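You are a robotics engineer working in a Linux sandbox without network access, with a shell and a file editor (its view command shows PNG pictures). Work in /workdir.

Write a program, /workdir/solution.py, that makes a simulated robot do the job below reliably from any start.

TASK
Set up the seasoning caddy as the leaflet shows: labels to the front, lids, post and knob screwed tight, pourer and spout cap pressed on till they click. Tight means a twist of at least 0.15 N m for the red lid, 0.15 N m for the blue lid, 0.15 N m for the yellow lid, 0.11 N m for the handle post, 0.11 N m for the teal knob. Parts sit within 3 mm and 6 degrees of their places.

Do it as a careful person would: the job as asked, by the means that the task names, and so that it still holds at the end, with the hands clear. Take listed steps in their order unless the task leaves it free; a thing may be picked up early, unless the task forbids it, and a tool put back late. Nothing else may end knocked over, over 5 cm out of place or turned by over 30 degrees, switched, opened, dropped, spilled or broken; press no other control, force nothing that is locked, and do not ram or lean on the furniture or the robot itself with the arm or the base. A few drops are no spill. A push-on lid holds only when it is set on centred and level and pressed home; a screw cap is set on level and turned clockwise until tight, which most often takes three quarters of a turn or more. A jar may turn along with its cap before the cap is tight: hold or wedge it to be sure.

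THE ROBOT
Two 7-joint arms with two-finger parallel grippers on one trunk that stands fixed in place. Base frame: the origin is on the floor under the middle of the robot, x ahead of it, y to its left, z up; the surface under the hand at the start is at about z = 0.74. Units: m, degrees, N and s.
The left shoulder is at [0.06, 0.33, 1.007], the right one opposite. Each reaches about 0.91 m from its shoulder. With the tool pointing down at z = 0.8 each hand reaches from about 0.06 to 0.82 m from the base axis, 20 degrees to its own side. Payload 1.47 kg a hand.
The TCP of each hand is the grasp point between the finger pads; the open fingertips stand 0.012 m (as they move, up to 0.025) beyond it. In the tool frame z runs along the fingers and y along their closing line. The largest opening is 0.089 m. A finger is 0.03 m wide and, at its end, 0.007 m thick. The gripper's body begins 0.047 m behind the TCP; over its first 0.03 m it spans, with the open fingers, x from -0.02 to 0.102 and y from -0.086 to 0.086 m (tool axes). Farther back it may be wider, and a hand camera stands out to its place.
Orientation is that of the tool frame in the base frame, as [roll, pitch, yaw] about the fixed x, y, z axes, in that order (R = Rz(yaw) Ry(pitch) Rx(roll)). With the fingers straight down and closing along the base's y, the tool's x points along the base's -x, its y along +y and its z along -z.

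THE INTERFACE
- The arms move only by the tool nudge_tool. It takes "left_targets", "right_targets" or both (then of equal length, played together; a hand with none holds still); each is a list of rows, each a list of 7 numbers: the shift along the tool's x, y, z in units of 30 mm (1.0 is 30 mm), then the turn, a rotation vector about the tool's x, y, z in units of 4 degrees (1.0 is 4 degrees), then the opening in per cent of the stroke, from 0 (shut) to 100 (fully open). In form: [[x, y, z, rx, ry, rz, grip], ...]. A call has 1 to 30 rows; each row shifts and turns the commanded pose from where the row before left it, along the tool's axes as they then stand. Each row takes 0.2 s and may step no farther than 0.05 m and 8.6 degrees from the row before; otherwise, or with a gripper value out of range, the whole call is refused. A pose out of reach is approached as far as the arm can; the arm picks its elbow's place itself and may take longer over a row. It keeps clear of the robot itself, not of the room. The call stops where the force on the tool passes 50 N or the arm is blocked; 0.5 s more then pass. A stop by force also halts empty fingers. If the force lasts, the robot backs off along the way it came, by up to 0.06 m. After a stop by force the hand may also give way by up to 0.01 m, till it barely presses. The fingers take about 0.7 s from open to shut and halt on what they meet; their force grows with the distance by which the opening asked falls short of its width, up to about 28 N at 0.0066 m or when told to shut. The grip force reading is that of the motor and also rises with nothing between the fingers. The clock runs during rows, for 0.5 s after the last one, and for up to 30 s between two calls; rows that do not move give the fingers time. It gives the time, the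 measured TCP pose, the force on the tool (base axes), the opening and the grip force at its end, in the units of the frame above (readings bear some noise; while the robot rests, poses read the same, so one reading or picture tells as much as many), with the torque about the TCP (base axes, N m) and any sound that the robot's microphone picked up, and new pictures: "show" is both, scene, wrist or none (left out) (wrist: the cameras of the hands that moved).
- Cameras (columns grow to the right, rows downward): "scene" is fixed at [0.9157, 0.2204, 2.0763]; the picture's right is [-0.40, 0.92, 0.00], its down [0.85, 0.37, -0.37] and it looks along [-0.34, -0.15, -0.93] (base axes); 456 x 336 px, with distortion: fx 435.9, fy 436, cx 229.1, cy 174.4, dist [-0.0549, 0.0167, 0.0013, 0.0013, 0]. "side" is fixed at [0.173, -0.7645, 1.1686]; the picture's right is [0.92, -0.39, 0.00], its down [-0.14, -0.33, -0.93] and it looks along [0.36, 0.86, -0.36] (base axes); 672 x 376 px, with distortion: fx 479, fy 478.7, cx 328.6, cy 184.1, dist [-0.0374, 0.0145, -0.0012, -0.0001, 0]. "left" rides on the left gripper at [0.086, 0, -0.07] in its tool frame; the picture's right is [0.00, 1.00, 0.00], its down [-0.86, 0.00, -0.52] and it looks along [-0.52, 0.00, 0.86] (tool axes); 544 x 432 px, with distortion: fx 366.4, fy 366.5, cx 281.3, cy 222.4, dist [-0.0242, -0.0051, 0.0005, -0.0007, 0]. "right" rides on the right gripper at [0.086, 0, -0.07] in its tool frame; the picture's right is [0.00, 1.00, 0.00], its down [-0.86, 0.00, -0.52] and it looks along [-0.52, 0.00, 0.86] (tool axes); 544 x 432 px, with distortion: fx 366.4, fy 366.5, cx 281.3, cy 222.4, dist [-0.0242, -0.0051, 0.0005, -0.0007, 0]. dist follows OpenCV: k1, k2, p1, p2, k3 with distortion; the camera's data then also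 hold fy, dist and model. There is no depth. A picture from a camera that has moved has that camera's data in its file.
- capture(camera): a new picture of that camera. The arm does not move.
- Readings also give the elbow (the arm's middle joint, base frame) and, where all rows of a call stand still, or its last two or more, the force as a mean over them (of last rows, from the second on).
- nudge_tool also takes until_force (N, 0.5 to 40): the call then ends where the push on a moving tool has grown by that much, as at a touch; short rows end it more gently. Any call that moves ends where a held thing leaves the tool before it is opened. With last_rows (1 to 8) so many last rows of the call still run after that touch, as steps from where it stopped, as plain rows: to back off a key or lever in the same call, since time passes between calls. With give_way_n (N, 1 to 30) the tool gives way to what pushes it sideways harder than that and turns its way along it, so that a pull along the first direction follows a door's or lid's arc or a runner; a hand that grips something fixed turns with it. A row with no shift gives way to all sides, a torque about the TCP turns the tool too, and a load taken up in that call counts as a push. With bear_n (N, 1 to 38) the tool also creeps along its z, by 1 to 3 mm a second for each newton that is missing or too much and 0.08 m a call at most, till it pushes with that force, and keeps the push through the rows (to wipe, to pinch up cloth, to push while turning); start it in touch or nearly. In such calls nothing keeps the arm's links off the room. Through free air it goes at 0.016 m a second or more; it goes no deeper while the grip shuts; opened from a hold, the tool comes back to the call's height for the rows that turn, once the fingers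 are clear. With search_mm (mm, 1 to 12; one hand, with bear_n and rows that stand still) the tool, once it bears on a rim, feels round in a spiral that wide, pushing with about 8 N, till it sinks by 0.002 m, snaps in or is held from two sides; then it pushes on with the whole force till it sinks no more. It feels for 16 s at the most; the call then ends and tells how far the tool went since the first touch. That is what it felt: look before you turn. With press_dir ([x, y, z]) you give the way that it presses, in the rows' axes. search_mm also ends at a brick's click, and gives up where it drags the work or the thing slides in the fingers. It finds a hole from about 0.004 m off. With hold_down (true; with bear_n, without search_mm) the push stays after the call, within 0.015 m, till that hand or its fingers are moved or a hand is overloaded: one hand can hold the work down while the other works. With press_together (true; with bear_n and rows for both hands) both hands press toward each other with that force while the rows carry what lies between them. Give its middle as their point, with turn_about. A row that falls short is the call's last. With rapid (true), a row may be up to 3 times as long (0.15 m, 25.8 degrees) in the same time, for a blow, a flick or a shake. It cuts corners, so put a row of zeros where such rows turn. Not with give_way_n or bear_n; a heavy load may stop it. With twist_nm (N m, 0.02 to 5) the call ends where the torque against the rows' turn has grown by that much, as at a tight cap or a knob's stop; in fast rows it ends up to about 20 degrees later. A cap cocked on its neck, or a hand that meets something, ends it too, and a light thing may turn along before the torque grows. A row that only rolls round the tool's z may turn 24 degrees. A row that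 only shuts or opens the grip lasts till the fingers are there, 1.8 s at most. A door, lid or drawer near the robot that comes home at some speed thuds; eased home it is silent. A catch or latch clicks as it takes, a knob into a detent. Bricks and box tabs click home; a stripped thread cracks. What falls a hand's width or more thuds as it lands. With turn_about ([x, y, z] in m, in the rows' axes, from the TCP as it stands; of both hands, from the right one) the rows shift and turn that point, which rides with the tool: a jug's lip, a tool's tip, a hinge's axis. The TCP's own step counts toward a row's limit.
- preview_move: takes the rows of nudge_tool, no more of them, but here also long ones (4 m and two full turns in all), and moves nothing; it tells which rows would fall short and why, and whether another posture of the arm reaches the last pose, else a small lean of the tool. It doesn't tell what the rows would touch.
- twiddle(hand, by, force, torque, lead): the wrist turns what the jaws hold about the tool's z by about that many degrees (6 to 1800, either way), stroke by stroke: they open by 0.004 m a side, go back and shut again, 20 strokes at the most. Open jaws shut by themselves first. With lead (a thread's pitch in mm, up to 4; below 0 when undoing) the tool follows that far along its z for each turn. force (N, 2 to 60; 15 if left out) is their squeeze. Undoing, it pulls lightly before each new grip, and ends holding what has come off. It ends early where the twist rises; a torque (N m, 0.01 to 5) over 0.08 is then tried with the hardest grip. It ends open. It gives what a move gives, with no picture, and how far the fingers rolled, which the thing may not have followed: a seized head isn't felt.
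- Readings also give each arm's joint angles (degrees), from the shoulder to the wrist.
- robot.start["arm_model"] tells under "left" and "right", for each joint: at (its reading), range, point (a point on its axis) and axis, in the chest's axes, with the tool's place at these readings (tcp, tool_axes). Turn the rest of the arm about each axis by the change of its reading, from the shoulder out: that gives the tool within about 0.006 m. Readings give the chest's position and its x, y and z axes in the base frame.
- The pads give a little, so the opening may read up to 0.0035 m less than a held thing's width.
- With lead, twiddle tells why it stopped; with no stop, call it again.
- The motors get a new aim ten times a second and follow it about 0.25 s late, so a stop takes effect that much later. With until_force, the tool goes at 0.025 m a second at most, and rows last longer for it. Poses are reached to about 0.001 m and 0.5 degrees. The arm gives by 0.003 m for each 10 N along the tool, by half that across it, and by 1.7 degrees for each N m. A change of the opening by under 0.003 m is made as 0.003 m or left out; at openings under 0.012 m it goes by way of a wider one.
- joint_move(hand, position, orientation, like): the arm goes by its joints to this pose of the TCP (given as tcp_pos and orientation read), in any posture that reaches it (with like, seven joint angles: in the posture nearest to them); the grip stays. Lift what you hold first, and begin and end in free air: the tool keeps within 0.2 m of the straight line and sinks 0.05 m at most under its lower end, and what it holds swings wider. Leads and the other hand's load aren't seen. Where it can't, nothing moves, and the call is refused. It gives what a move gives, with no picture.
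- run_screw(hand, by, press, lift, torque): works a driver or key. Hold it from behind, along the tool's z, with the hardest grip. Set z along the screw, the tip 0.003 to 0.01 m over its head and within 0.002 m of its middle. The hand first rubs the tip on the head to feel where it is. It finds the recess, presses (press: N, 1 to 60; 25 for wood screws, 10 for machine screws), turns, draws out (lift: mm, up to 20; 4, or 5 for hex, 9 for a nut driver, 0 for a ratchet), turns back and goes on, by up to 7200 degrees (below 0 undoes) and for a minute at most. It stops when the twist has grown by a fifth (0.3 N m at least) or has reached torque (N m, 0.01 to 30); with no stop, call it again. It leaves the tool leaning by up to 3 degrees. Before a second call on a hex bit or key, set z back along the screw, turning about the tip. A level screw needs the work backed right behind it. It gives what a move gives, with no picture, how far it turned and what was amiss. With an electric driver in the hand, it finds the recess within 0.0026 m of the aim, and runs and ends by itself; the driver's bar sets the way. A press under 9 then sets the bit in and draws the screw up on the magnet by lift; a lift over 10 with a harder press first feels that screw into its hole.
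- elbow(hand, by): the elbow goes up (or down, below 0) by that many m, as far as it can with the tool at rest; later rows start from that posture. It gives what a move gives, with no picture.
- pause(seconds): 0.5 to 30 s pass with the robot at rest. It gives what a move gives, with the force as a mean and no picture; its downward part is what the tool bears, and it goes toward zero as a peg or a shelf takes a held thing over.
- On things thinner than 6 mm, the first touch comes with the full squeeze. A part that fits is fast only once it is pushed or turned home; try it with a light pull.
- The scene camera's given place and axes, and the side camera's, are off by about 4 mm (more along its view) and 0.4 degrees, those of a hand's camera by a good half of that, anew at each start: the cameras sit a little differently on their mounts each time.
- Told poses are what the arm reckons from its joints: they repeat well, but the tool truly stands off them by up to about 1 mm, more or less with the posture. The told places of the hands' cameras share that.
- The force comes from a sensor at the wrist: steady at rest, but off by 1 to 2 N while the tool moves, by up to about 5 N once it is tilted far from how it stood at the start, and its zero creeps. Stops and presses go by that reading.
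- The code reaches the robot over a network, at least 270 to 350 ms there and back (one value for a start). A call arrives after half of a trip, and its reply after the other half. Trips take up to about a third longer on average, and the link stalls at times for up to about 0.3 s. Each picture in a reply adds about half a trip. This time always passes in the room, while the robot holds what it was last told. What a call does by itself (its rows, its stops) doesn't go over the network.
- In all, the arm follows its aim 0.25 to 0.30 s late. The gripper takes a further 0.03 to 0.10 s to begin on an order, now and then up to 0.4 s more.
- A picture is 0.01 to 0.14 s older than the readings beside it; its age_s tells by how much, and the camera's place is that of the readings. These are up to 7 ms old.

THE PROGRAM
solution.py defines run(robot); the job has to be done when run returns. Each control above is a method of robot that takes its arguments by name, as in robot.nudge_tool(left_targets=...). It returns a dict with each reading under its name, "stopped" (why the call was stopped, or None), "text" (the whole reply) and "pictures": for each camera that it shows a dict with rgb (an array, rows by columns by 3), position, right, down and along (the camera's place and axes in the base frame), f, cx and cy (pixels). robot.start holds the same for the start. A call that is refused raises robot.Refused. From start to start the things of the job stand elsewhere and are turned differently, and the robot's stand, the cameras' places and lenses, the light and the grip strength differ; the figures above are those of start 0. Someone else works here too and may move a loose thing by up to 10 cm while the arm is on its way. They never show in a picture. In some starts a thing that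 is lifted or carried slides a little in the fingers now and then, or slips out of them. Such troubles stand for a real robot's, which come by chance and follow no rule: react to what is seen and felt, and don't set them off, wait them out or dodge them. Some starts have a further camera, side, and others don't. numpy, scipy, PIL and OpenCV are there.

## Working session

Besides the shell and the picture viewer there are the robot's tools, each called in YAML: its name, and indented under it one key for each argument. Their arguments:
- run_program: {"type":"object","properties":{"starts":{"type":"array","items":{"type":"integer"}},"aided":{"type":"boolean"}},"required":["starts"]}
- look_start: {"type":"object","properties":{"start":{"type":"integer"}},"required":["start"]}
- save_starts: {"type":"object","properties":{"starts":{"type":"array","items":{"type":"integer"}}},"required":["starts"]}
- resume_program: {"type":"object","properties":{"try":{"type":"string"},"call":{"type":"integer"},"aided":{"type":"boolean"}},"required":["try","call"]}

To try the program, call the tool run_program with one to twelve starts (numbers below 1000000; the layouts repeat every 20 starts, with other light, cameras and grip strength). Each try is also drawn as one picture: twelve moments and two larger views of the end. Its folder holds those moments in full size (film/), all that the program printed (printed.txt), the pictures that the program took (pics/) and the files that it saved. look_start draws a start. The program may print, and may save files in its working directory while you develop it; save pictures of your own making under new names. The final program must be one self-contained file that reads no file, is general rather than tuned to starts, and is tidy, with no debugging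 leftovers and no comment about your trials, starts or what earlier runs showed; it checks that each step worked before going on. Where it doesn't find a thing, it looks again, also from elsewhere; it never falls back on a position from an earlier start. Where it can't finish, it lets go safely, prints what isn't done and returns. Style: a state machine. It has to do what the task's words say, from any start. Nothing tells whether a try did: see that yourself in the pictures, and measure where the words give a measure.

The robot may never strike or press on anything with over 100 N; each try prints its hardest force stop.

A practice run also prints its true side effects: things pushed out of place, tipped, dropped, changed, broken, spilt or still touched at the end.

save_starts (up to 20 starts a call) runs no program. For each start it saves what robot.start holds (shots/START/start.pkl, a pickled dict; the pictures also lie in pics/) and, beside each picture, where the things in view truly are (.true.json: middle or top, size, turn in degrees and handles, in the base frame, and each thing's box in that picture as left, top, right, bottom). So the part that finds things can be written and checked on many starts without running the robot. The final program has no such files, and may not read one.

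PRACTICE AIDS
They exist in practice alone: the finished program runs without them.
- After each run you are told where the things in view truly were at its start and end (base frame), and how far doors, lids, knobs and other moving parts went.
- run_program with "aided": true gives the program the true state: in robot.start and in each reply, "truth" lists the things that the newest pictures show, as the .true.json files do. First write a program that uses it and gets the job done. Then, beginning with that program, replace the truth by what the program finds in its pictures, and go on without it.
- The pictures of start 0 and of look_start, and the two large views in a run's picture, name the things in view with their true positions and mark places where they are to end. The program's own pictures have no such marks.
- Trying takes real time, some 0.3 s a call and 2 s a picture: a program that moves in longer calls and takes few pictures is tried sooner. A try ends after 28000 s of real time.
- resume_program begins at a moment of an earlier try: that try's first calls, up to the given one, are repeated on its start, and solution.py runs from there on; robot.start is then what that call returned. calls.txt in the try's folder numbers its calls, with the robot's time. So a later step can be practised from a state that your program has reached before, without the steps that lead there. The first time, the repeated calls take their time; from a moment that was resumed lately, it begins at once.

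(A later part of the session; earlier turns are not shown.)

run_program:
  starts: [0,5,12,4]
  aided: true

```text
start 0: the program ran to its end; ended at 878 s after 396 calls; force stops 0; side effects: none; picture: runs/023_start0/film.png
truly, at the start (base frame, m): bamboo caddy base middle [0.631, 0.003, 0.769], turned -91.0 degrees; garlic shaker middle [0.404, 0.266, 0.783], turned 2.0 degrees; sifter top middle [0.494, 0.294, 0.748], turned -67.0 degrees; salt shaker middle [0.53, 0.221, 0.783], turned 51.0 degrees; sifter top middle [0.521, -0.037, 0.748], turned 5.0 degrees; pepper shaker middle [0.502, 0.423, 0.783], turned -24.0 degrees; sifter top middle [0.461, -0.206, 0.748], turned -143.0 degrees; oyster sauce cruet middle [0.629, 0.253, 0.796], turned -1.0 degrees; teal spice spoon middle [0.521, -0.386, 0.802], turned -115.0 degrees; red lid middle [0.454, -0.076, 0.752], turned -128.0 degrees; blue lid middle [0.444, -0.001, 0.752], turned -115.0 degrees; yellow lid middle [0.472, 0.101, 0.752], turned 63.0 degrees; green pourer middle [0.585, -0.201, 0.759], turned 55.0 degrees; black spout cap middle [0.515, -0.174, 0.751], turned -69.0 degrees; handle post middle [0.535, -0.123, 0.811], turned -72.0 degrees; teal knob middle [0.58, -0.268, 0.757], turned 10.0 degrees
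truly, at the end (base frame, m): bamboo caddy base middle [0.631, 0.003, 0.769], turned -91.0 degrees; garlic shaker middle [0.634, 0.128, 0.793], turned -91.0 degrees; sifter top middle [0.634, 0.128, 0.836], turned -39.0 degrees; salt shaker middle [0.632, 0.057, 0.793], turned -91.0 degrees; sifter top middle [0.63, -0.051, 0.836], turned -26.0 degrees; pepper shaker middle [0.63, -0.051, 0.793], turned -91.0 degrees; sifter top middle [0.461, -0.206, 0.748], turned -143.0 degrees; oyster sauce cruet middle [0.628, -0.121, 0.806], turned -92.0 degrees; teal spice spoon middle [0.521, -0.386, 0.802], turned -115.0 degrees; red lid middle [0.454, -0.076, 0.752], turned -128.0 degrees; blue lid middle [0.444, -0.001, 0.752], turned -115.0 degrees; yellow lid middle [0.472, 0.101, 0.752], turned 63.0 degrees; green pourer middle [0.585, -0.201, 0.759], turned 55.0 degrees; black spout cap middle [0.515, -0.174, 0.751], turned -69.0 degrees; handle post middle [0.535, -0.123, 0.811], turned -72.0 degrees; teal knob middle [0.58, -0.268, 0.757], turned 10.0 degrees
Trouble in 'check': the sifter isn't on the pepper
Trouble in 'plan': no way to take the sifter to its place
Trouble in 'plan': no way to take the sifter to its place
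Trouble in 'plan': no way to take the sifter to its place
Trouble in 'plan': no way to take the sifter to its place
Trouble in 'plan': no way to take the sifter to its place
Trouble in 'plan': no way to take the sifter to its place
Trouble in 'plan': no way to take the sifter to its place
Trouble in 'plan': no way to take the sifter to its place
Trouble in 'plan': no way to take the sifter to its place
Trouble in 'plan': no way to take the sifter to its place
Trouble in 'plan': no way to take the sifter to its place
Trouble in 'plan': no way to take the sifter to its place
Trouble in 'plan': no way to take the sifter to its place
Not done: sifter on the pepper, sifter on the salt, red lid on the garlic, blue lid on the salt, yellow lid on the pepper, pourer on the cruet, cap on the pourer, post on the caddy, knob on the post, spoon on the caddy.

start 5: the program ran to its end; ended at 1800 s after 662 calls; force stops 0; side effects: none; picture: runs/023_start5/film.png
truly, at the start (base frame, m): bamboo caddy base middle [0.586, 0.134, 0.769], turned -90.0 degrees; garlic shaker middle [0.454, 0.466, 0.783], turned 11.0 degrees; sifter top middle [0.672, 0.436, 0.748], turned -85.0 degrees; salt shaker middle [0.587, 0.432, 0.783], turned 20.0 degrees; sifter top middle [0.487, 0.283, 0.748], turned -134.0 degrees; pepper shaker middle [0.688, 0.079, 0.783], turned 161.0 degrees; sifter top middle [0.676, -0.069, 0.748], turned -27.0 degrees; oyster sauce cruet middle [0.396, 0.321, 0.796], turned 77.0 degrees; teal spice spoon middle [0.488, -0.255, 0.802], turned -82.0 degrees; red lid middle [0.428, 0.031, 0.752], turned -63.0 degrees; blue lid middle [0.403, 0.104, 0.752], turned -107.0 degrees; yellow lid middle [0.438, 0.209, 0.752], turned -125.0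 degrees; green pourer middle [0.519, -0.085, 0.759], turned -52.0 degrees; black spout cap middle [0.432, -0.034, 0.751], turned -106.0 degrees; handle post middle [0.687, -0.015, 0.811], turned -88.0 degrees; teal knob middle [0.405, -0.109, 0.757], turned -13.0 degrees
truly, at the end (base frame, m): bamboo caddy base middle [0.608, 0.142, 0.769], turned -91.0 degrees; garlic shaker middle [0.61, 0.267, 0.793], turned -91.0 degrees; sifter top middle [0.608, 0.197, 0.836], turned -86.0 degrees; salt shaker middle [0.608, 0.197, 0.793], turned -91.0 degrees; sifter top middle [0.61, 0.267, 0.836], turned -119.0 degrees; pepper shaker middle [0.607, 0.086, 0.793], turned -91.0 degrees; sifter top middle [0.607, 0.086, 0.836], turned -26.0 degrees; oyster sauce cruet middle [0.605, 0.017, 0.806], turned -91.0 degrees; teal spice spoon middle [0.51, 0.122, 0.745], turned 37.0 degrees; red lid middle [0.61, 0.267, 0.836], turned 105.0 degrees; blue lid middle [0.608, 0.197, 0.836], turned 88.0 degrees; yellow lid middle [0.607, 0.086, 0.836], turned 42.0 degrees; green pourer middle [0.605, 0.017, 0.869], turned -81.0 degrees; black spout cap middle [0.605, 0.017, 0.885], turned -106.0 degrees; handle post middle [0.628, 0.141, 0.841], turned -89.0 degrees; teal knob middle [0.628, 0.141, 0.917], turned 2.0 degrees
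Trouble in 'seat': the cruet doesn't go into the caddy
Trouble in 'seat': the cruet doesn't go into the caddy
Trouble in 'seat': the sifter doesn't go into the garlic
The knob doesn't sit right, so it is taken off again.
Trouble in 'seat': the spoon doesn't go into the caddy
The caddy is set up.

start 12: the program ran to its end; ended at 1318 s after 571 calls; force stops 0; side effects: caddy pourer is still touched; picture: runs/023_start12/film.png
truly, at the start (base frame, m): bamboo caddy base middle [0.52, 0.032, 0.769], turned -82.0 degrees; garlic shaker middle [0.441, 0.509, 0.783], turned -111.0 degrees; sifter top middle [0.327, 0.494, 0.748], turned 82.0 degrees; salt shaker middle [0.391, 0.381, 0.783], turned 20.0 degrees; sifter top middle [0.277, -0.219, 0.748], turned 178.0 degrees; pepper shaker middle [0.567, 0.317, 0.783], turned -160.0 degrees; sifter top middle [0.468, 0.3, 0.748], turned 75.0 degrees; oyster sauce cruet middle [0.496, 0.43, 0.796], turned 101.0 degrees; teal spice spoon middle [0.412, -0.276, 0.802], turned -85.0 degrees; red lid middle [0.402, -0.012, 0.752], turned -98.0 degrees; blue lid middle [0.305, 0.027, 0.752], turned 61.0 degrees; yellow lid middle [0.379, 0.122, 0.752], turned -92.0 degrees; green pourer middle [0.389, -0.079, 0.759], turned -75.0 degrees; black spout cap middle [0.338, -0.12, 0.749], turned -72.0 degrees; handle post middle [0.581, -0.22, 0.811], turned -99.0 degrees; teal knob middle [0.375, -0.18, 0.757], turned -71.0 degrees
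truly, at the end (base frame, m): bamboo caddy base middle [0.52, 0.032, 0.769], turned -82.0 degrees; garlic shaker middle [0.502, 0.156, 0.793], turned -84.0 degrees; sifter top middle [0.512, 0.087, 0.836], turned 112.0 degrees; salt shaker middle [0.512, 0.087, 0.793], turned -84.0 degrees; sifter top middle [0.528, -0.023, 0.836], turned 156.0 degrees; pepper shaker middle [0.528, -0.022, 0.793], turned -84.0 degrees; sifter top middle [0.502, 0.157, 0.836], turned 93.0 degrees; oyster sauce cruet middle [0.538, -0.091, 0.806], turned -81.0 degrees; teal spice spoon middle [0.412, -0.276, 0.802], turned -85.0 degrees; red lid middle [0.502, 0.156, 0.836], turned 75.0 degrees; blue lid middle [0.512, 0.087, 0.836], turned -146.0 degrees; yellow lid middle [0.528, -0.022, 0.836], turned 21.0 degrees; green pourer middle [0.268, -0.45, 1.07], turned -135.0 degrees; black spout cap middle [0.338, -0.12, 0.749], turned -72.0 degrees; handle post middle [0.581, -0.22, 0.811], turned -99.0 degrees; teal knob middle [0.375, -0.18, 0.757], turned -71.0 degrees
Trouble in 'seat': the salt doesn't go into the caddy
Trouble in 'seat': the salt doesn't go into the caddy
Trouble in 'seat': the salt doesn't go into the caddy
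Trouble in 'seat': the salt doesn't go into the caddy
Trouble in 'seat': the salt doesn't go into the caddy
Trouble in 'seat': the garlic doesn't go into the caddy
Trouble in 'seat': the garlic doesn't go into the caddy
Trouble in 'seat': the garlic doesn't go into the caddy
Trouble in 'seat': the blue lid doesn't go into the salt
Trouble in 'seat': the blue lid doesn't go into the salt
Trouble in 'seat': the pourer doesn't go into the cruet
Trouble in 'seat': the pourer doesn't go into the cruet
Trouble in 'seat': the pourer doesn't go into the cruet
Trouble in 'seat': the pourer doesn't go into the cruet
Trouble in 'seat': the pourer doesn't go into the cruet
Trouble in 'seat': the pourer doesn't go into the cruet
Trouble in 'seat': the pourer doesn't go into the cruet
Could not set the pourer down: no way on with the pourer
Not done: pourer on the cruet, cap on the pourer, post on the caddy, knob on the post, spoon on the caddy.

start 4: the program ran to its end; ended at 1010 s after 439 calls; force stops 0; side effects: none; picture: runs/023_start4/film.png
truly, at the start (base frame, m): bamboo caddy base middle [0.61, 0.126, 0.769], turned 91.0 degrees; garlic shaker middle [0.439, 0.348, 0.783], turned -12.0 degrees; sifter top middle [0.543, -0.154, 0.748], turned -85.0 degrees; salt shaker middle [0.65, 0.408, 0.783], turned 82.0 degrees; sifter top middle [0.476, -0.009, 0.748], turned 38.0 degrees; pepper shaker middle [0.564, 0.366, 0.783], turned 17.0 degrees; sifter top middle [0.501, 0.092, 0.748], turned -10.0 degrees; oyster sauce cruet middle [0.391, 0.218, 0.796], turned -33.0 degrees; teal spice spoon middle [0.504, -0.274, 0.802], turned -115.0 degrees; red lid middle [0.44, -0.087, 0.752], turned -68.0 degrees; blue lid middle [0.433, 0.059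, 0.752], turned -88.0 degrees; yellow lid middle [0.394, 0.143, 0.752], turned -109.0 degrees; green pourer middle [0.504, -0.078, 0.759], turned -76.0 degrees; black spout cap middle [0.347, -0.12, 0.751], turned -77.0 degrees; handle post middle [0.654, -0.151, 0.811], turned -122.0 degrees; teal knob middle [0.415, -0.18, 0.757], turned -68.0 degrees
truly, at the end (base frame, m): bamboo caddy base middle [0.61, 0.126, 0.769], turned 91.0 degrees; garlic shaker middle [0.611, 0.002, 0.793], turned 91.0 degrees; sifter top middle [0.543, -0.154, 0.748], turned -85.0 degrees; salt shaker middle [0.611, 0.072, 0.793], turned 91.0 degrees; sifter top middle [0.611, 0.002, 0.836], turned 41.0 degrees; pepper shaker middle [0.609, 0.182, 0.793], turned 91.0 degrees; sifter top middle [0.611, 0.071, 0.836], turned 20.0 degrees; oyster sauce cruet middle [0.607, 0.251, 0.806], turned 91.0 degrees; teal spice spoon middle [0.504, -0.274, 0.802], turned -115.0 degrees; red lid middle [0.44, -0.087, 0.752], turned -68.0 degrees; blue lid middle [0.433, 0.059, 0.752], turned -88.0 degrees; yellow lid middle [0.394, 0.143, 0.752], turned -109.0 degrees; green pourer middle [0.504, -0.078, 0.759], turned -76.0 degrees; black spout cap middle [0.347, -0.12, 0.751], turned -77.0 degrees; handle post middle [0.654, -0.151, 0.811], turned -122.0 degrees; teal knob middle [0.415, -0.18, 0.757], turned -68.0 degrees
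Trouble in 'seat': the cruet doesn't go into the caddy
Trouble in 'check': the sifter isn't on the garlic
Trouble in 'plan': no way to take the sifter to its place
Trouble in 'grasp': the fingers don't have the sifter by its width
Trouble in 'grasp': the fingers don't have the sifter by its width
Trouble in 'plan': no way to take the sifter to its place
Trouble in 'plan': no way to take the sifter to its place
Trouble in 'plan': no way to take the sifter to its place
Trouble in 'plan': no way to take the sifter to its place
Trouble in 'plan': no way to take the sifter to its place
Trouble in 'plan': no way to take the sifter to its place
Trouble in 'plan': no way to take the sifter to its place
Trouble in 'plan': no way to take the sifter to its place
Trouble in 'plan': no way to take the sifter to its place
Trouble in 'plan': no way to take the sifter to its place
Not done: sifter on the garlic, sifter on the pepper, red lid on the garlic, blue lid on the salt, yellow lid on the pepper, pourer on the cruet, cap on the pourer, post on the caddy, knob on the post, spoon on the caddy.
```

```bash
cd /workdir && ls && wc -l dev/*.py && cat build.sh
```

```text
__pycache__
build.sh
data
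dev
pics
runs
shots
solution.py
start0
tab.py
    40 dev/base0.py
    18 dev/cands.py
     8 dev/data.py
    62 dev/dims.py
     4 dev/ed.py
    52 dev/ex.py
    23 dev/fingers.py
    24 dev/geo.py
    95 dev/hook.py
    25 dev/kin0.py
    38 dev/lib.py
     6 dev/mkdata.py
    15 dev/mont.py
   158 dev/p1_kin.py
   174 dev/p2_shapes.py
    79 dev/p3_kinds.py
   310 dev/p4_vision.py
   262 dev/p5_scene.py
   254 dev/p6_plan.py
   190 dev/p7_body.py
    25 dev/p8_steps.py
   442 dev/p9_job.py
     9 dev/show.py
    36 dev/sph.py
    35 dev/survey0.py
    22 dev/tfind.py
    30 dev/tplan.py
     6 dev/truth.py
    19 dev/vl.py
    39 dev/x1.py
  2500 total
#!/bin/bash
# build.sh            -> final program ; build.sh dev [STOPKIND] [snapfile] -> with the debugging hook
cd /workdir; cat dev/p[0-9]_*.py > solution.py
if [ "$1" = dev ]; then python3 - "$2" "$3" >> solution.py <<'P'
import sys,pickle,base64,zlib,os
stop,snap=sys.argv[1:3]
print('\nSTOP=%r'%(stop if stop!='-' else ''))
if snap:
    d=os.path.dirname(snap);n=d.split('start')[-1]
    import glob
    st=pickle.load(open(sorted(glob.glob('/workdir/runs/*_start%s/start.pkl'%n))[-1],'rb'))
    print('SNAP=%r'%base64.b64encode(zlib.compress(pickle.dumps((pickle.load(open(snap,'rb')),st)))).decode())
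else: print('SNAP=None')
P
cat dev/hook.py >> solution.py; fi
python3 -m py_compile solution.py && wc -l solution.py
```

```bash
cd /workdir && cat dev/p9_job.py
```

```text
class Job:
    """A state machine. Each state is a method that does one thing, checks it and gives the next state."""

    MOST_TRIES = 7
    TOUR_SHIFTS = ((0.1, 0.06), (-0.06, -0.07), (0.12, -0.1), (0, 0))

    def __init__(self, robot):
        self.body, self.scene = Body(robot), Scene()
        self.planner = Planner(self.body, self.scene)
        self.pilot = Pilot(self.body, self.planner)
        self.todo = leaflet()
        self.tours = self.troubles = 0
        # The part in work, the hand that works on it, and that hand's stance and opening for the next touch.
        self.part = self.hand = self.stance = self.opening = None
        # Where the part is to be set down if that isn't on its base, and where it was taken from.
        self.spot = self.origin = None

    def run(self):
        state = self.survey
        while state:
            try:
                state = state()
            except Trouble as trouble:
                print(f"Trouble in '{state.__name__}': {trouble}")
                self.troubles += 1
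                state = self.recover if self.troubles < 25 else self.give_up

    @property
    def step(self):
        return next(step for step in self.todo if step.kind == self.part.kind)

    @property
    def base(self):
        return self.scene.of(self.step.base)[0]

    @property
    def hold(self):
        """The part's pose in the frame of the tool that holds it, or None."""
        load = self.pilot.loads.get(self.hand)
        return load and load[1]

    def goal(self):
        side = label_sides(self.part)[0] if self.part.kind in POCKETS else 0
        return self.base.pose @ self.step.place @ standing([0, 0, 0], -90 * side)

    def survey(self):
        """Tours the table with both cameras and finds the things on it."""
        views = []
        for hand in HANDS:
            self.pilot.park(hand)
        for hand in HANDS[::-1]:
            self.body.set_opening(hand, WIDE)
            views += self.body.cameras[hand].calibrate([self.body.look(hand)] + self.pilot.tour(hand))
        self.scene.measure_table(views)
        self.scene.find(views)
        self.scene.verify(views)
        self.scene.fill(0.28)
        self.scene.carve(views)
        self.tours = 1
        return self.choose

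    def choose(self):
        """Picks the next part in the leaflet's order; within one number, the one nearest to its place."""
        if not self.todo:
            return self.finish
        steps = [step for step in self.todo if step.number == self.todo[0].number]
        if self.scene.lost or {"caddy", *(step.kind for step in steps)} & set(self.scene.missing()):
            return self.search
        if self.part in self.scene.things and (self.hold is not None or self.part.base):
            self.step.tries += 1
        else:
            def effort(step, thing):
                place = self.scene.of(step.base)[0].pose @ step.place
                return step.tries + np.linalg.norm(thing.middle - place[:3, 3])

            step, self.part = min(((step, thing) for step in steps for thing in self.scene.of(step.kind)
                                   if thing.base is None), key=lambda pair: effort(*pair))
            self.todo.sort(key=lambda other: other is not step)
            step.tries += 1
        if self.step.tries > self.MOST_TRIES:
            return self.give_up
        if self.hold is not None:
            return self.carry
        if self.part.base:
            return self.come_over if self.step.pitch or self.step.pressed else self.check
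        return self.inspect

    def search(self):
        """Looks round the place where a thing was lost, or else over the whole table from new places."""
        if self.scene.lost:
            thing = self.scene.lost[0]
            views = self.pilot.overlook(thing.middle)
            self.scene.lost.remove(thing)
            if thing.kind == "caddy":
                self.scene.follow_caddy(thing, views)
            self.scene.verify(views, self.part if self.hold is not None else None)
            self.scene.find(views, thing.middle[:2] - 0.17, thing.middle[:2] + 0.17, toppled=True)
        elif self.tours > 2 * len(self.TOUR_SHIFTS):
            return self.give_up
        else:
            shift = self.TOUR_SHIFTS[self.tours % len(self.TOUR_SHIFTS) - 1]
            views = [view for hand in HANDS for view in self.pilot.tour(hand, shift)]
            self.tours += 1
            self.scene.verify(views)
            self.scene.find(views, toppled=True)
        self.scene.carve(views)
        return self.choose

    def inspect(self):
        """Looks closely at what tells how the part is turned: a label, the spoon's bowl or the cap's bore."""
        part = self.part
        if part.kind in POCKETS:
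            for side in label_sides(part):
                if len(label_sides(part)) > 1 and side in label_sides(part):
                    self.look_for_label(side)
        elif part.kind == "spoon" and not part.inspected and not part.lies:
            part.inspected = self.look_at_bowl()
        elif part.kind == "cap" and not part.inspected:
            ways = [unit(UP + end * part.pose[:3, 2]) for end in (1, -1)] if part.lies else [UP]
            for view in self.pilot.peek(part.middle, [part.middle + far * way for way in ways for far in (0.15, 0.2)]):
                self.scene.verify([view])
                if part in self.scene.things and is_end_for_end(part, view):
                    part.pose = part.flipped()
                    self.scene.refit(part, [view])
                part.inspected = True
        return self.choose if self.scene.lost else self.plan

    def look_for_label(self, side):
        frame = side_of(self.part, side)
        ways = [unit([aside, -out, 1]) for out in (0.65, 0.95) for aside in (0, 0.45, -0.45)]
        eyes = [eye for eye in outward(frame, 0.26 * np.array(ways)) if not any(
            prism.hides(inward(thing.pose, eye), inward(thing.pose, frame[None, :3, 3] - 0.018 * UP), 0.012)[0]
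            for thing in self.scene.without(self.part) for prism in thing.shape.solids)]
        views = self.pilot.peek(frame[:3, 3], eyes)
        self.scene.verify(views)
        if self.part.base:
            read_label(self.part, views, self.scene.without(self.part))

    def look_at_bowl(self):
        """Takes the spoon's pose from a look from straight above, and tells whether that worked."""
        bowl = outward(self.part.pose, 0.1 * UP)
        for view in self.pilot.peek(bowl, [bowl + far * UP for far in (0.15, 0.19)]):
            self.scene.verify([view], self.part)
            T, support = sight_bowl(self.part, view)
            if support > 0.5:
                self.part.pose = T
                return True
            if not self.part.base:
                self.scene.lose(self.part)
        return False

    def plan(self):
        """Finds a way to take the part to its place, if need be by way of a free spot on the table."""
        part, step = self.part, self.step
        task = part, self.goal(), step.sunk, bool(step.pitch)
        unread = part.kind in POCKETS and len(label_sides(part)) > 1
        direct = None if unread else self.planner.transfer(*task)
        transfer = direct or self.planner.relay(*task)
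        if not transfer:
            views = self.pilot.overlook(part.middle)
            self.scene.verify(views)
            self.scene.carve(views)
            raise Trouble(f"no way to take the {part.kind} to its place")
        self.hand, self.opening, self.stance = transfer.hand, transfer.opening, transfer.pick
        self.spot = None if direct else transfer.goal
        return self.approach

    def come_over(self):
        """Finds a stance on the axis of a part that sits on its base, to screw it or to press it on."""
        part, options = self.part, []
        for hand in HANDS:
            if self.step.pressed:
                top = pose((part.shape.high[2] + fingertips(0)) * UP, pointing_down(0))
                tools = [part.pose @ standing([0, 0, 0], yaw) @ top for yaw in turns_of(part.kind)]
                found = [(WIDE / 2, stance) for stance in self.planner.stances(
                    hand, tools, 0, self.scene.without(part, part.base), (0.035, 0.02))]
            else:
                found = self.planner.picks(hand, part, grasps(part.kind)[0][1], turns_of(part.kind))
            options += [(stance.cost + self.body.is_home(hand), hand, opening, stance) for opening, stance in found]
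        if not options:
            raise Trouble(f"no hand gets over the {part.kind}")
        _, self.hand, self.opening, self.stance = min(options, key=lambda option: option[0])
        return self.approach

    def approach(self):
        """Comes down to hover over the part, looking on the way, and lines the hand up with it."""
        body, hand, part = self.body, self.hand, self.part
        kind, grasp = part.kind, np.linalg.solve(part.pose, self.stance.tool)
        down = self.pilot.set_out(hand, self.stance.q, self.opening)
        if not down:
            raise Trouble(f"no clear way to the {kind}")
        for corners in ([], down):
            body.glide(hand, corners)
            view = body.look(hand)
            self.scene.verify([view])
            if self.scene.lost or part.kind != kind:
                return self.recover
        if self.scene.refit(part, [view]) < UNSURE and not part.base:
            self.scene.lose(part)
            return self.recover
        self.stance = self.stance._replace(tool=part.pose @ grasp)
        body.glide(hand, [raised(self.stance.tool, self.stance.rise)])
        if part.base and self.step.pressed:
            return self.press
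        if body.lower(hand, self.stance.rise, self.stance.rise - 0.004) and (
                body.tool(hand) - self.stance.tool)[2, 3] > 0.002:
            raise Trouble(f"the fingers met something on their way down to the {kind}")
        return self.screw if part.base else self.grasp

    def is_gripped(self):
        return -0.005 < self.body.opening(self.hand) - width_of(self.part.kind) < 0.003

    def grasp(self):
        """Shuts the fingers on the part and lifts it."""
        body, hand, part = self.body, self.hand, self.part
        body.set_opening(hand, 0)
        if not self.is_gripped():
            body.set_opening(hand, self.opening)
            part.inspected = False
            raise Trouble(f"the fingers don't have the {part.kind} by its width")
        hold, self.origin = np.linalg.solve(body.tool(hand), part.pose), part.pose
        if part.kind in POCKETS:
            side = min((hold[:3, 0], hold[:3, 1], -hold[:3, 0], -hold[:3, 1]), key=lambda axis: -axis[1])
            hold[:3, :3] = turn(hold[:3, 2], angle_about(hold[:3, 2], side, np.array([0, 1.0, 0]))) @ hold[:3, :3]
        hold[1, 3] -= outward(hold, GRIPS[part.kind][1] / 1000 * UP)[1]
        self.pilot.loads[hand] = part, hold
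        body.glide(hand, [raised(body.tool(hand), self.stance.rise)], 0.01)
        self.measure_hold(body.look(hand))
        return self.carry

    def measure_hold(self, view):
        """Sees how the part sits between the fingers, where it may have slid. Gives how far it is off, in m."""
        part, tool = self.part, view.tool
        part.pose, others = tool @ self.hold, self.scene.without(self.part)
        if not self.is_gripped():
            raise Trouble(f"the {part.kind} has left the fingers")
        swing = np.r_[np.cross(tool[:3, 1], (part.pose - tool)[:3, 3]), tool[:3, 1]]
        slides = np.array([np.r_[tool[:3, 0], 0, 0, 0], np.r_[tool[:3, 2], 0, 0, 0], swing])
        (T, support), (far, far_support) = (fit(lambda at: outlines(part.shape, at, [view], others), part.pose,
                                                slides * np.array(free)[:, None])
                                            for free in ((0.001, 0.001, 0.004), (0.009, 0.012, 0.2)))
        if far_support > 1.25 * support + 0.03:
            T, support = far, far_support
        if support < 0.25:
            return 0.0
        off = np.linalg.norm(outward(T, part.shape.wire) - outward(part.pose, part.shape.wire), axis=1).max()
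        part.pose, self.pilot.loads[self.hand] = T, (part, np.linalg.solve(tool, T))
        if part.kind in POCKETS:
            read_label(part, [view], others)
        return off

    def carry(self):
        """Takes the part to hover over its place or, if it can't go there as it is held, over the table."""
        first = [] if self.spot is None else [self.spot]
        for spot in itertools.chain(first or [None], self.planner.rests(self.part, yaw_of(self.goal())), [self.origin]):
            goal, sunk = (self.goal(), self.step.sunk) if spot is None else (spot, 0.0)
            for stance in self.planner.places(self.hand, self.part, self.hold, goal, sunk)[:3]:
                if self.pilot.travel(self.hand, stance.q):
                    self.stance, self.spot = stance, spot
                    return self.seat if spot is None else self.set_down
        raise Trouble(f"no way on with the {self.part.kind}")

    def set_down(self):
        """Lowers the part till it stands on the table, and lets go."""
        body, hand, part = self.body, self.hand, self.part
        if self.measure_hold(body.look(hand)) > 0.003:
            return self.carry
        body.lower(hand, self.stance.rise + 0.006, self.stance.rise - 0.006)
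        part.pose = pose([*(body.tool(hand) @ self.hold)[:2, 3], self.spot[2, 3]], self.spot[:3, :3])
        self.let_go()
        self.scene.verify([body.look(hand)])
        return self.choose

    def let_go(self):
        self.body.set_opening(self.hand, width_of(self.part.kind) + PLAY)
        self.pilot.loads[self.hand] = None
        top = outward(self.part.pose, self.part.shape.wire)[:, 2].max()
        tips = outward(self.body.tool(self.hand), gripper(self.body.opening(self.hand)).wire)[:, 2].min()
        self.pilot.rise(self.hand, top - tips + 0.03)

    def seat(self):
        """Lines the part up with its base by one picture of both, and lowers it in, feeling for the way."""
        body, hand, part, step, base = self.body, self.hand, self.part, self.step, self.base
        place = np.linalg.solve(base.pose, self.stance.tool @ self.hold)
        view = body.look(hand)
        slid = self.measure_hold(view)
        self.scene.verify([view], part)
        if self.scene.lost:
            return self.recover
        if slid > 0.004:
            return self.carry
        if base.base:
            self.scene.refit(base, [view])
        tool = base.pose @ place @ np.linalg.inv(self.hold)
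        body.glide(hand, [raised(tool, self.stance.rise)])
        body.heard = ""
        body.lower(hand, self.stance.rise + 0.004, self.stance.rise - step.sunk - 0.003, 5)
        down = (-tool[2, :3]).tolist()
        if (body.tool(hand) - tool)[2, 3] > step.rest + 0.0015:
            body.hold_still(hand, 3, bear_n=7, give_way_n=2, press_dir=down)
        if (body.tool(hand) - tool)[2, 3] > max(step.rest + 0.0028, step.sunk - 0.004):
            body.hold_still(hand, 3, bear_n=10, search_mm=6, press_dir=down)
        if (body.tool(hand) - tool)[2, 3] > step.rest + 0.0028:
            self.measure_hold(body.look(hand))
        if (body.tool(hand) @ self.hold - self.goal())[2, 3] > step.rest + 0.0035:
            raise Trouble(f"the {part.kind} doesn't go into the {base.kind}")
        part.base, part.pose = base, raised(self.goal(), step.rest)
        if step.pitch and self.hold[2, 2] < -math.cos(math.radians(2.5)) and abs(self.hold[0, 3]) < 0.002:
            self.pilot.loads[hand] = None
            return self.screw
        self.let_go()
        return self.come_over if step.pitch or step.pressed and "snap" not in body.heard else self.check

    def screw(self):
        """Turns the part clockwise till it stops."""
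        turns = (self.step.rest + 0.004) / (self.step.pitch / 1000)
        for _ in range(1 + math.ceil(turns / 3)):
            if self.body.twiddle(self.hand, 1080, self.step.pitch):
                return self.tighten
        self.part.base = None
        raise Trouble(f"the {self.part.kind} turns without getting tight")

    def tighten(self):
        """Twists on in small steps, reading the torque at rest, till it is well above what is asked."""
        body, hand, wanted = self.body, self.hand, self.step.torque
        tool = body.tool(hand)
        if self.planner.glides(hand, body.joints(hand), [tool @ standing([0, 0, 0], 30)]) is None:
            body.glide(hand, [tool @ standing([0, 0, 0], -35)])
        idle, torque, turned = body.twist(hand), 0.0, 0.0
        body.set_opening(hand, 0)
        while torque < wanted and turned < 30:
            degrees = np.clip((wanted - torque) / 0.25, 0.4, 1.3)
            body.nudge(hand, np.radians([[0, 0, 0, 0, 0, degrees], [0] * 6, [0] * 6]))
            torque, turned = max(torque, body.twist(hand) - idle), turned + degrees
        self.part.pose = self.goal()
        self.let_go()
        if torque < 0.65 * wanted:
            raise Trouble(f"the {self.part.kind} took only {torque:.2f} N m")
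        return self.check

    def press(self):
        """Presses on the part's top with the shut fingertips, harder and harder, till it clicks."""
        body, hand = self.body, self.hand
        body.set_opening(hand, 0)
        body.heard = ""
        if not body.lower(hand, self.stance.rise + 0.006, self.stance.rise - 0.006):
            raise Trouble(f"the fingertips don't meet the {self.part.kind}")
        for force in (15, 22, 30, 38):
            if "snap" not in body.heard:
                body.hold_still(hand, 8, bear_n=force, give_way_n=2)
        if "snap" not in body.heard:
            body.follow(hand, between(body.tool(hand), raised(body.tool(hand), -0.016), 0.001), until_force=40)
        self.pilot.rise(hand, 0.045)
        body.set_opening(hand, WIDE / 2)
        if "snap" not in body.heard and self.step.tries < 3:
            raise Trouble(f"the {self.part.kind} didn't click")
        return self.check

    def check(self):
        """Looks whether the part sits in its place, and turned as it should be."""
        part, step, base = self.part, self.step, self.base
        views, others = [self.body.look(self.hand)], self.scene.without(part)
        if agreement(part.shape, part.pose, views, others)[1] < 0.1:
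            views += self.pilot.peek(part.middle, part.middle + 0.2 * unit(UP + 0.6 * heading(np.arange(0, 360, 60))))
        self.scene.refit(base, views, 0.003)
        part.pose = self.goal()
        T, score = sight(part.kind, part.pose, views, others, np.diag([0.001, 0.001, 0.012, 0, 0, 0])[:3])
        if score < UNSURE:
            part.base = None
            self.scene.lose(part)
            raise Trouble(f"the {part.kind} isn't on the {base.kind}")
        right = (T - part.pose)[2, 3] < 0.003
        if part.kind in POCKETS:
            side = label_sides(part)[0]
            if part.bars[side] < 0.15:
                self.look_for_label(side)
            right = right and label_sides(part)[0] == side
        if part.kind == "spoon" and self.look_at_bowl():
            right = right and abs(wrap(yaw_of(part.pose) - yaw_of(base.pose))) < 4
        if not right:
            print(f"The {part.kind} doesn't sit right, so it is taken off again.")
            if step.pitch:
                return self.unscrew
            part.base, part.pose = None, raised(part.pose, (T - part.pose)[2, 3])
            return self.choose
        print(f"Done: {step.name}.")
        self.todo.remove(step)
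        self.part = None
        return self.choose

    def unscrew(self):
        """Takes a part that has jammed on its thread off again."""
        body, hand, part = self.body, self.hand, self.part
        self.come_over()
        if self.approach() != self.screw:
            return self.recover
        body.twiddle(self.hand, -720, self.step.pitch)
        part.base, part.pose, self.spot = None, raised(part.pose, self.step.rest), None
        return self.grasp

    def recover(self):
        """Notes a part that has left the fingers, and takes the hand up out of the way."""
        if self.tours == 0:
            return self.survey
        if self.hold is not None:
            self.body.hold_still(self.hand, 4)
            self.part.pose = self.body.tool(self.hand) @ self.hold
            if not self.is_gripped():
                self.pilot.loads[self.hand] = None
                self.scene.lose(self.part)
        for hand in HANDS:
            if not self.body.is_home(hand):
                if not self.pilot.loads[hand] and self.body.grips[hand] == 0 and self.body.opening(hand) > 0.005:
                    self.body.set_opening(hand, self.body.opening(hand) + PLAY)
                self.pilot.rise(hand, np.clip(TABLE + 0.22 - self.body.tool(hand)[2, 3], 0.02, 0.08))
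        return self.choose

    def give_up(self):
        """Sets down what is held, where that can be done, and says what is left."""
        try:
            if self.hold is not None:
                self.spot = self.origin
                while self.carry() == self.set_down and self.set_down() == self.carry:
                    pass
        except Trouble as trouble:
            print(f"Could not set the {self.part.kind} down: {trouble}")
        return self.finish

    def finish(self):
        """Takes both hands out of the way, and reports."""
        for hand in HANDS:
            try:
                self.pilot.park(hand)
            except Trouble as trouble:
                print(f"The {hand} hand stays where it is: {trouble}")
        print("Not done: " + ", ".join(step.name for step in self.todo) + "." if self.todo else "The caddy is set up.")


def run(robot):
    Job(robot).run()
```

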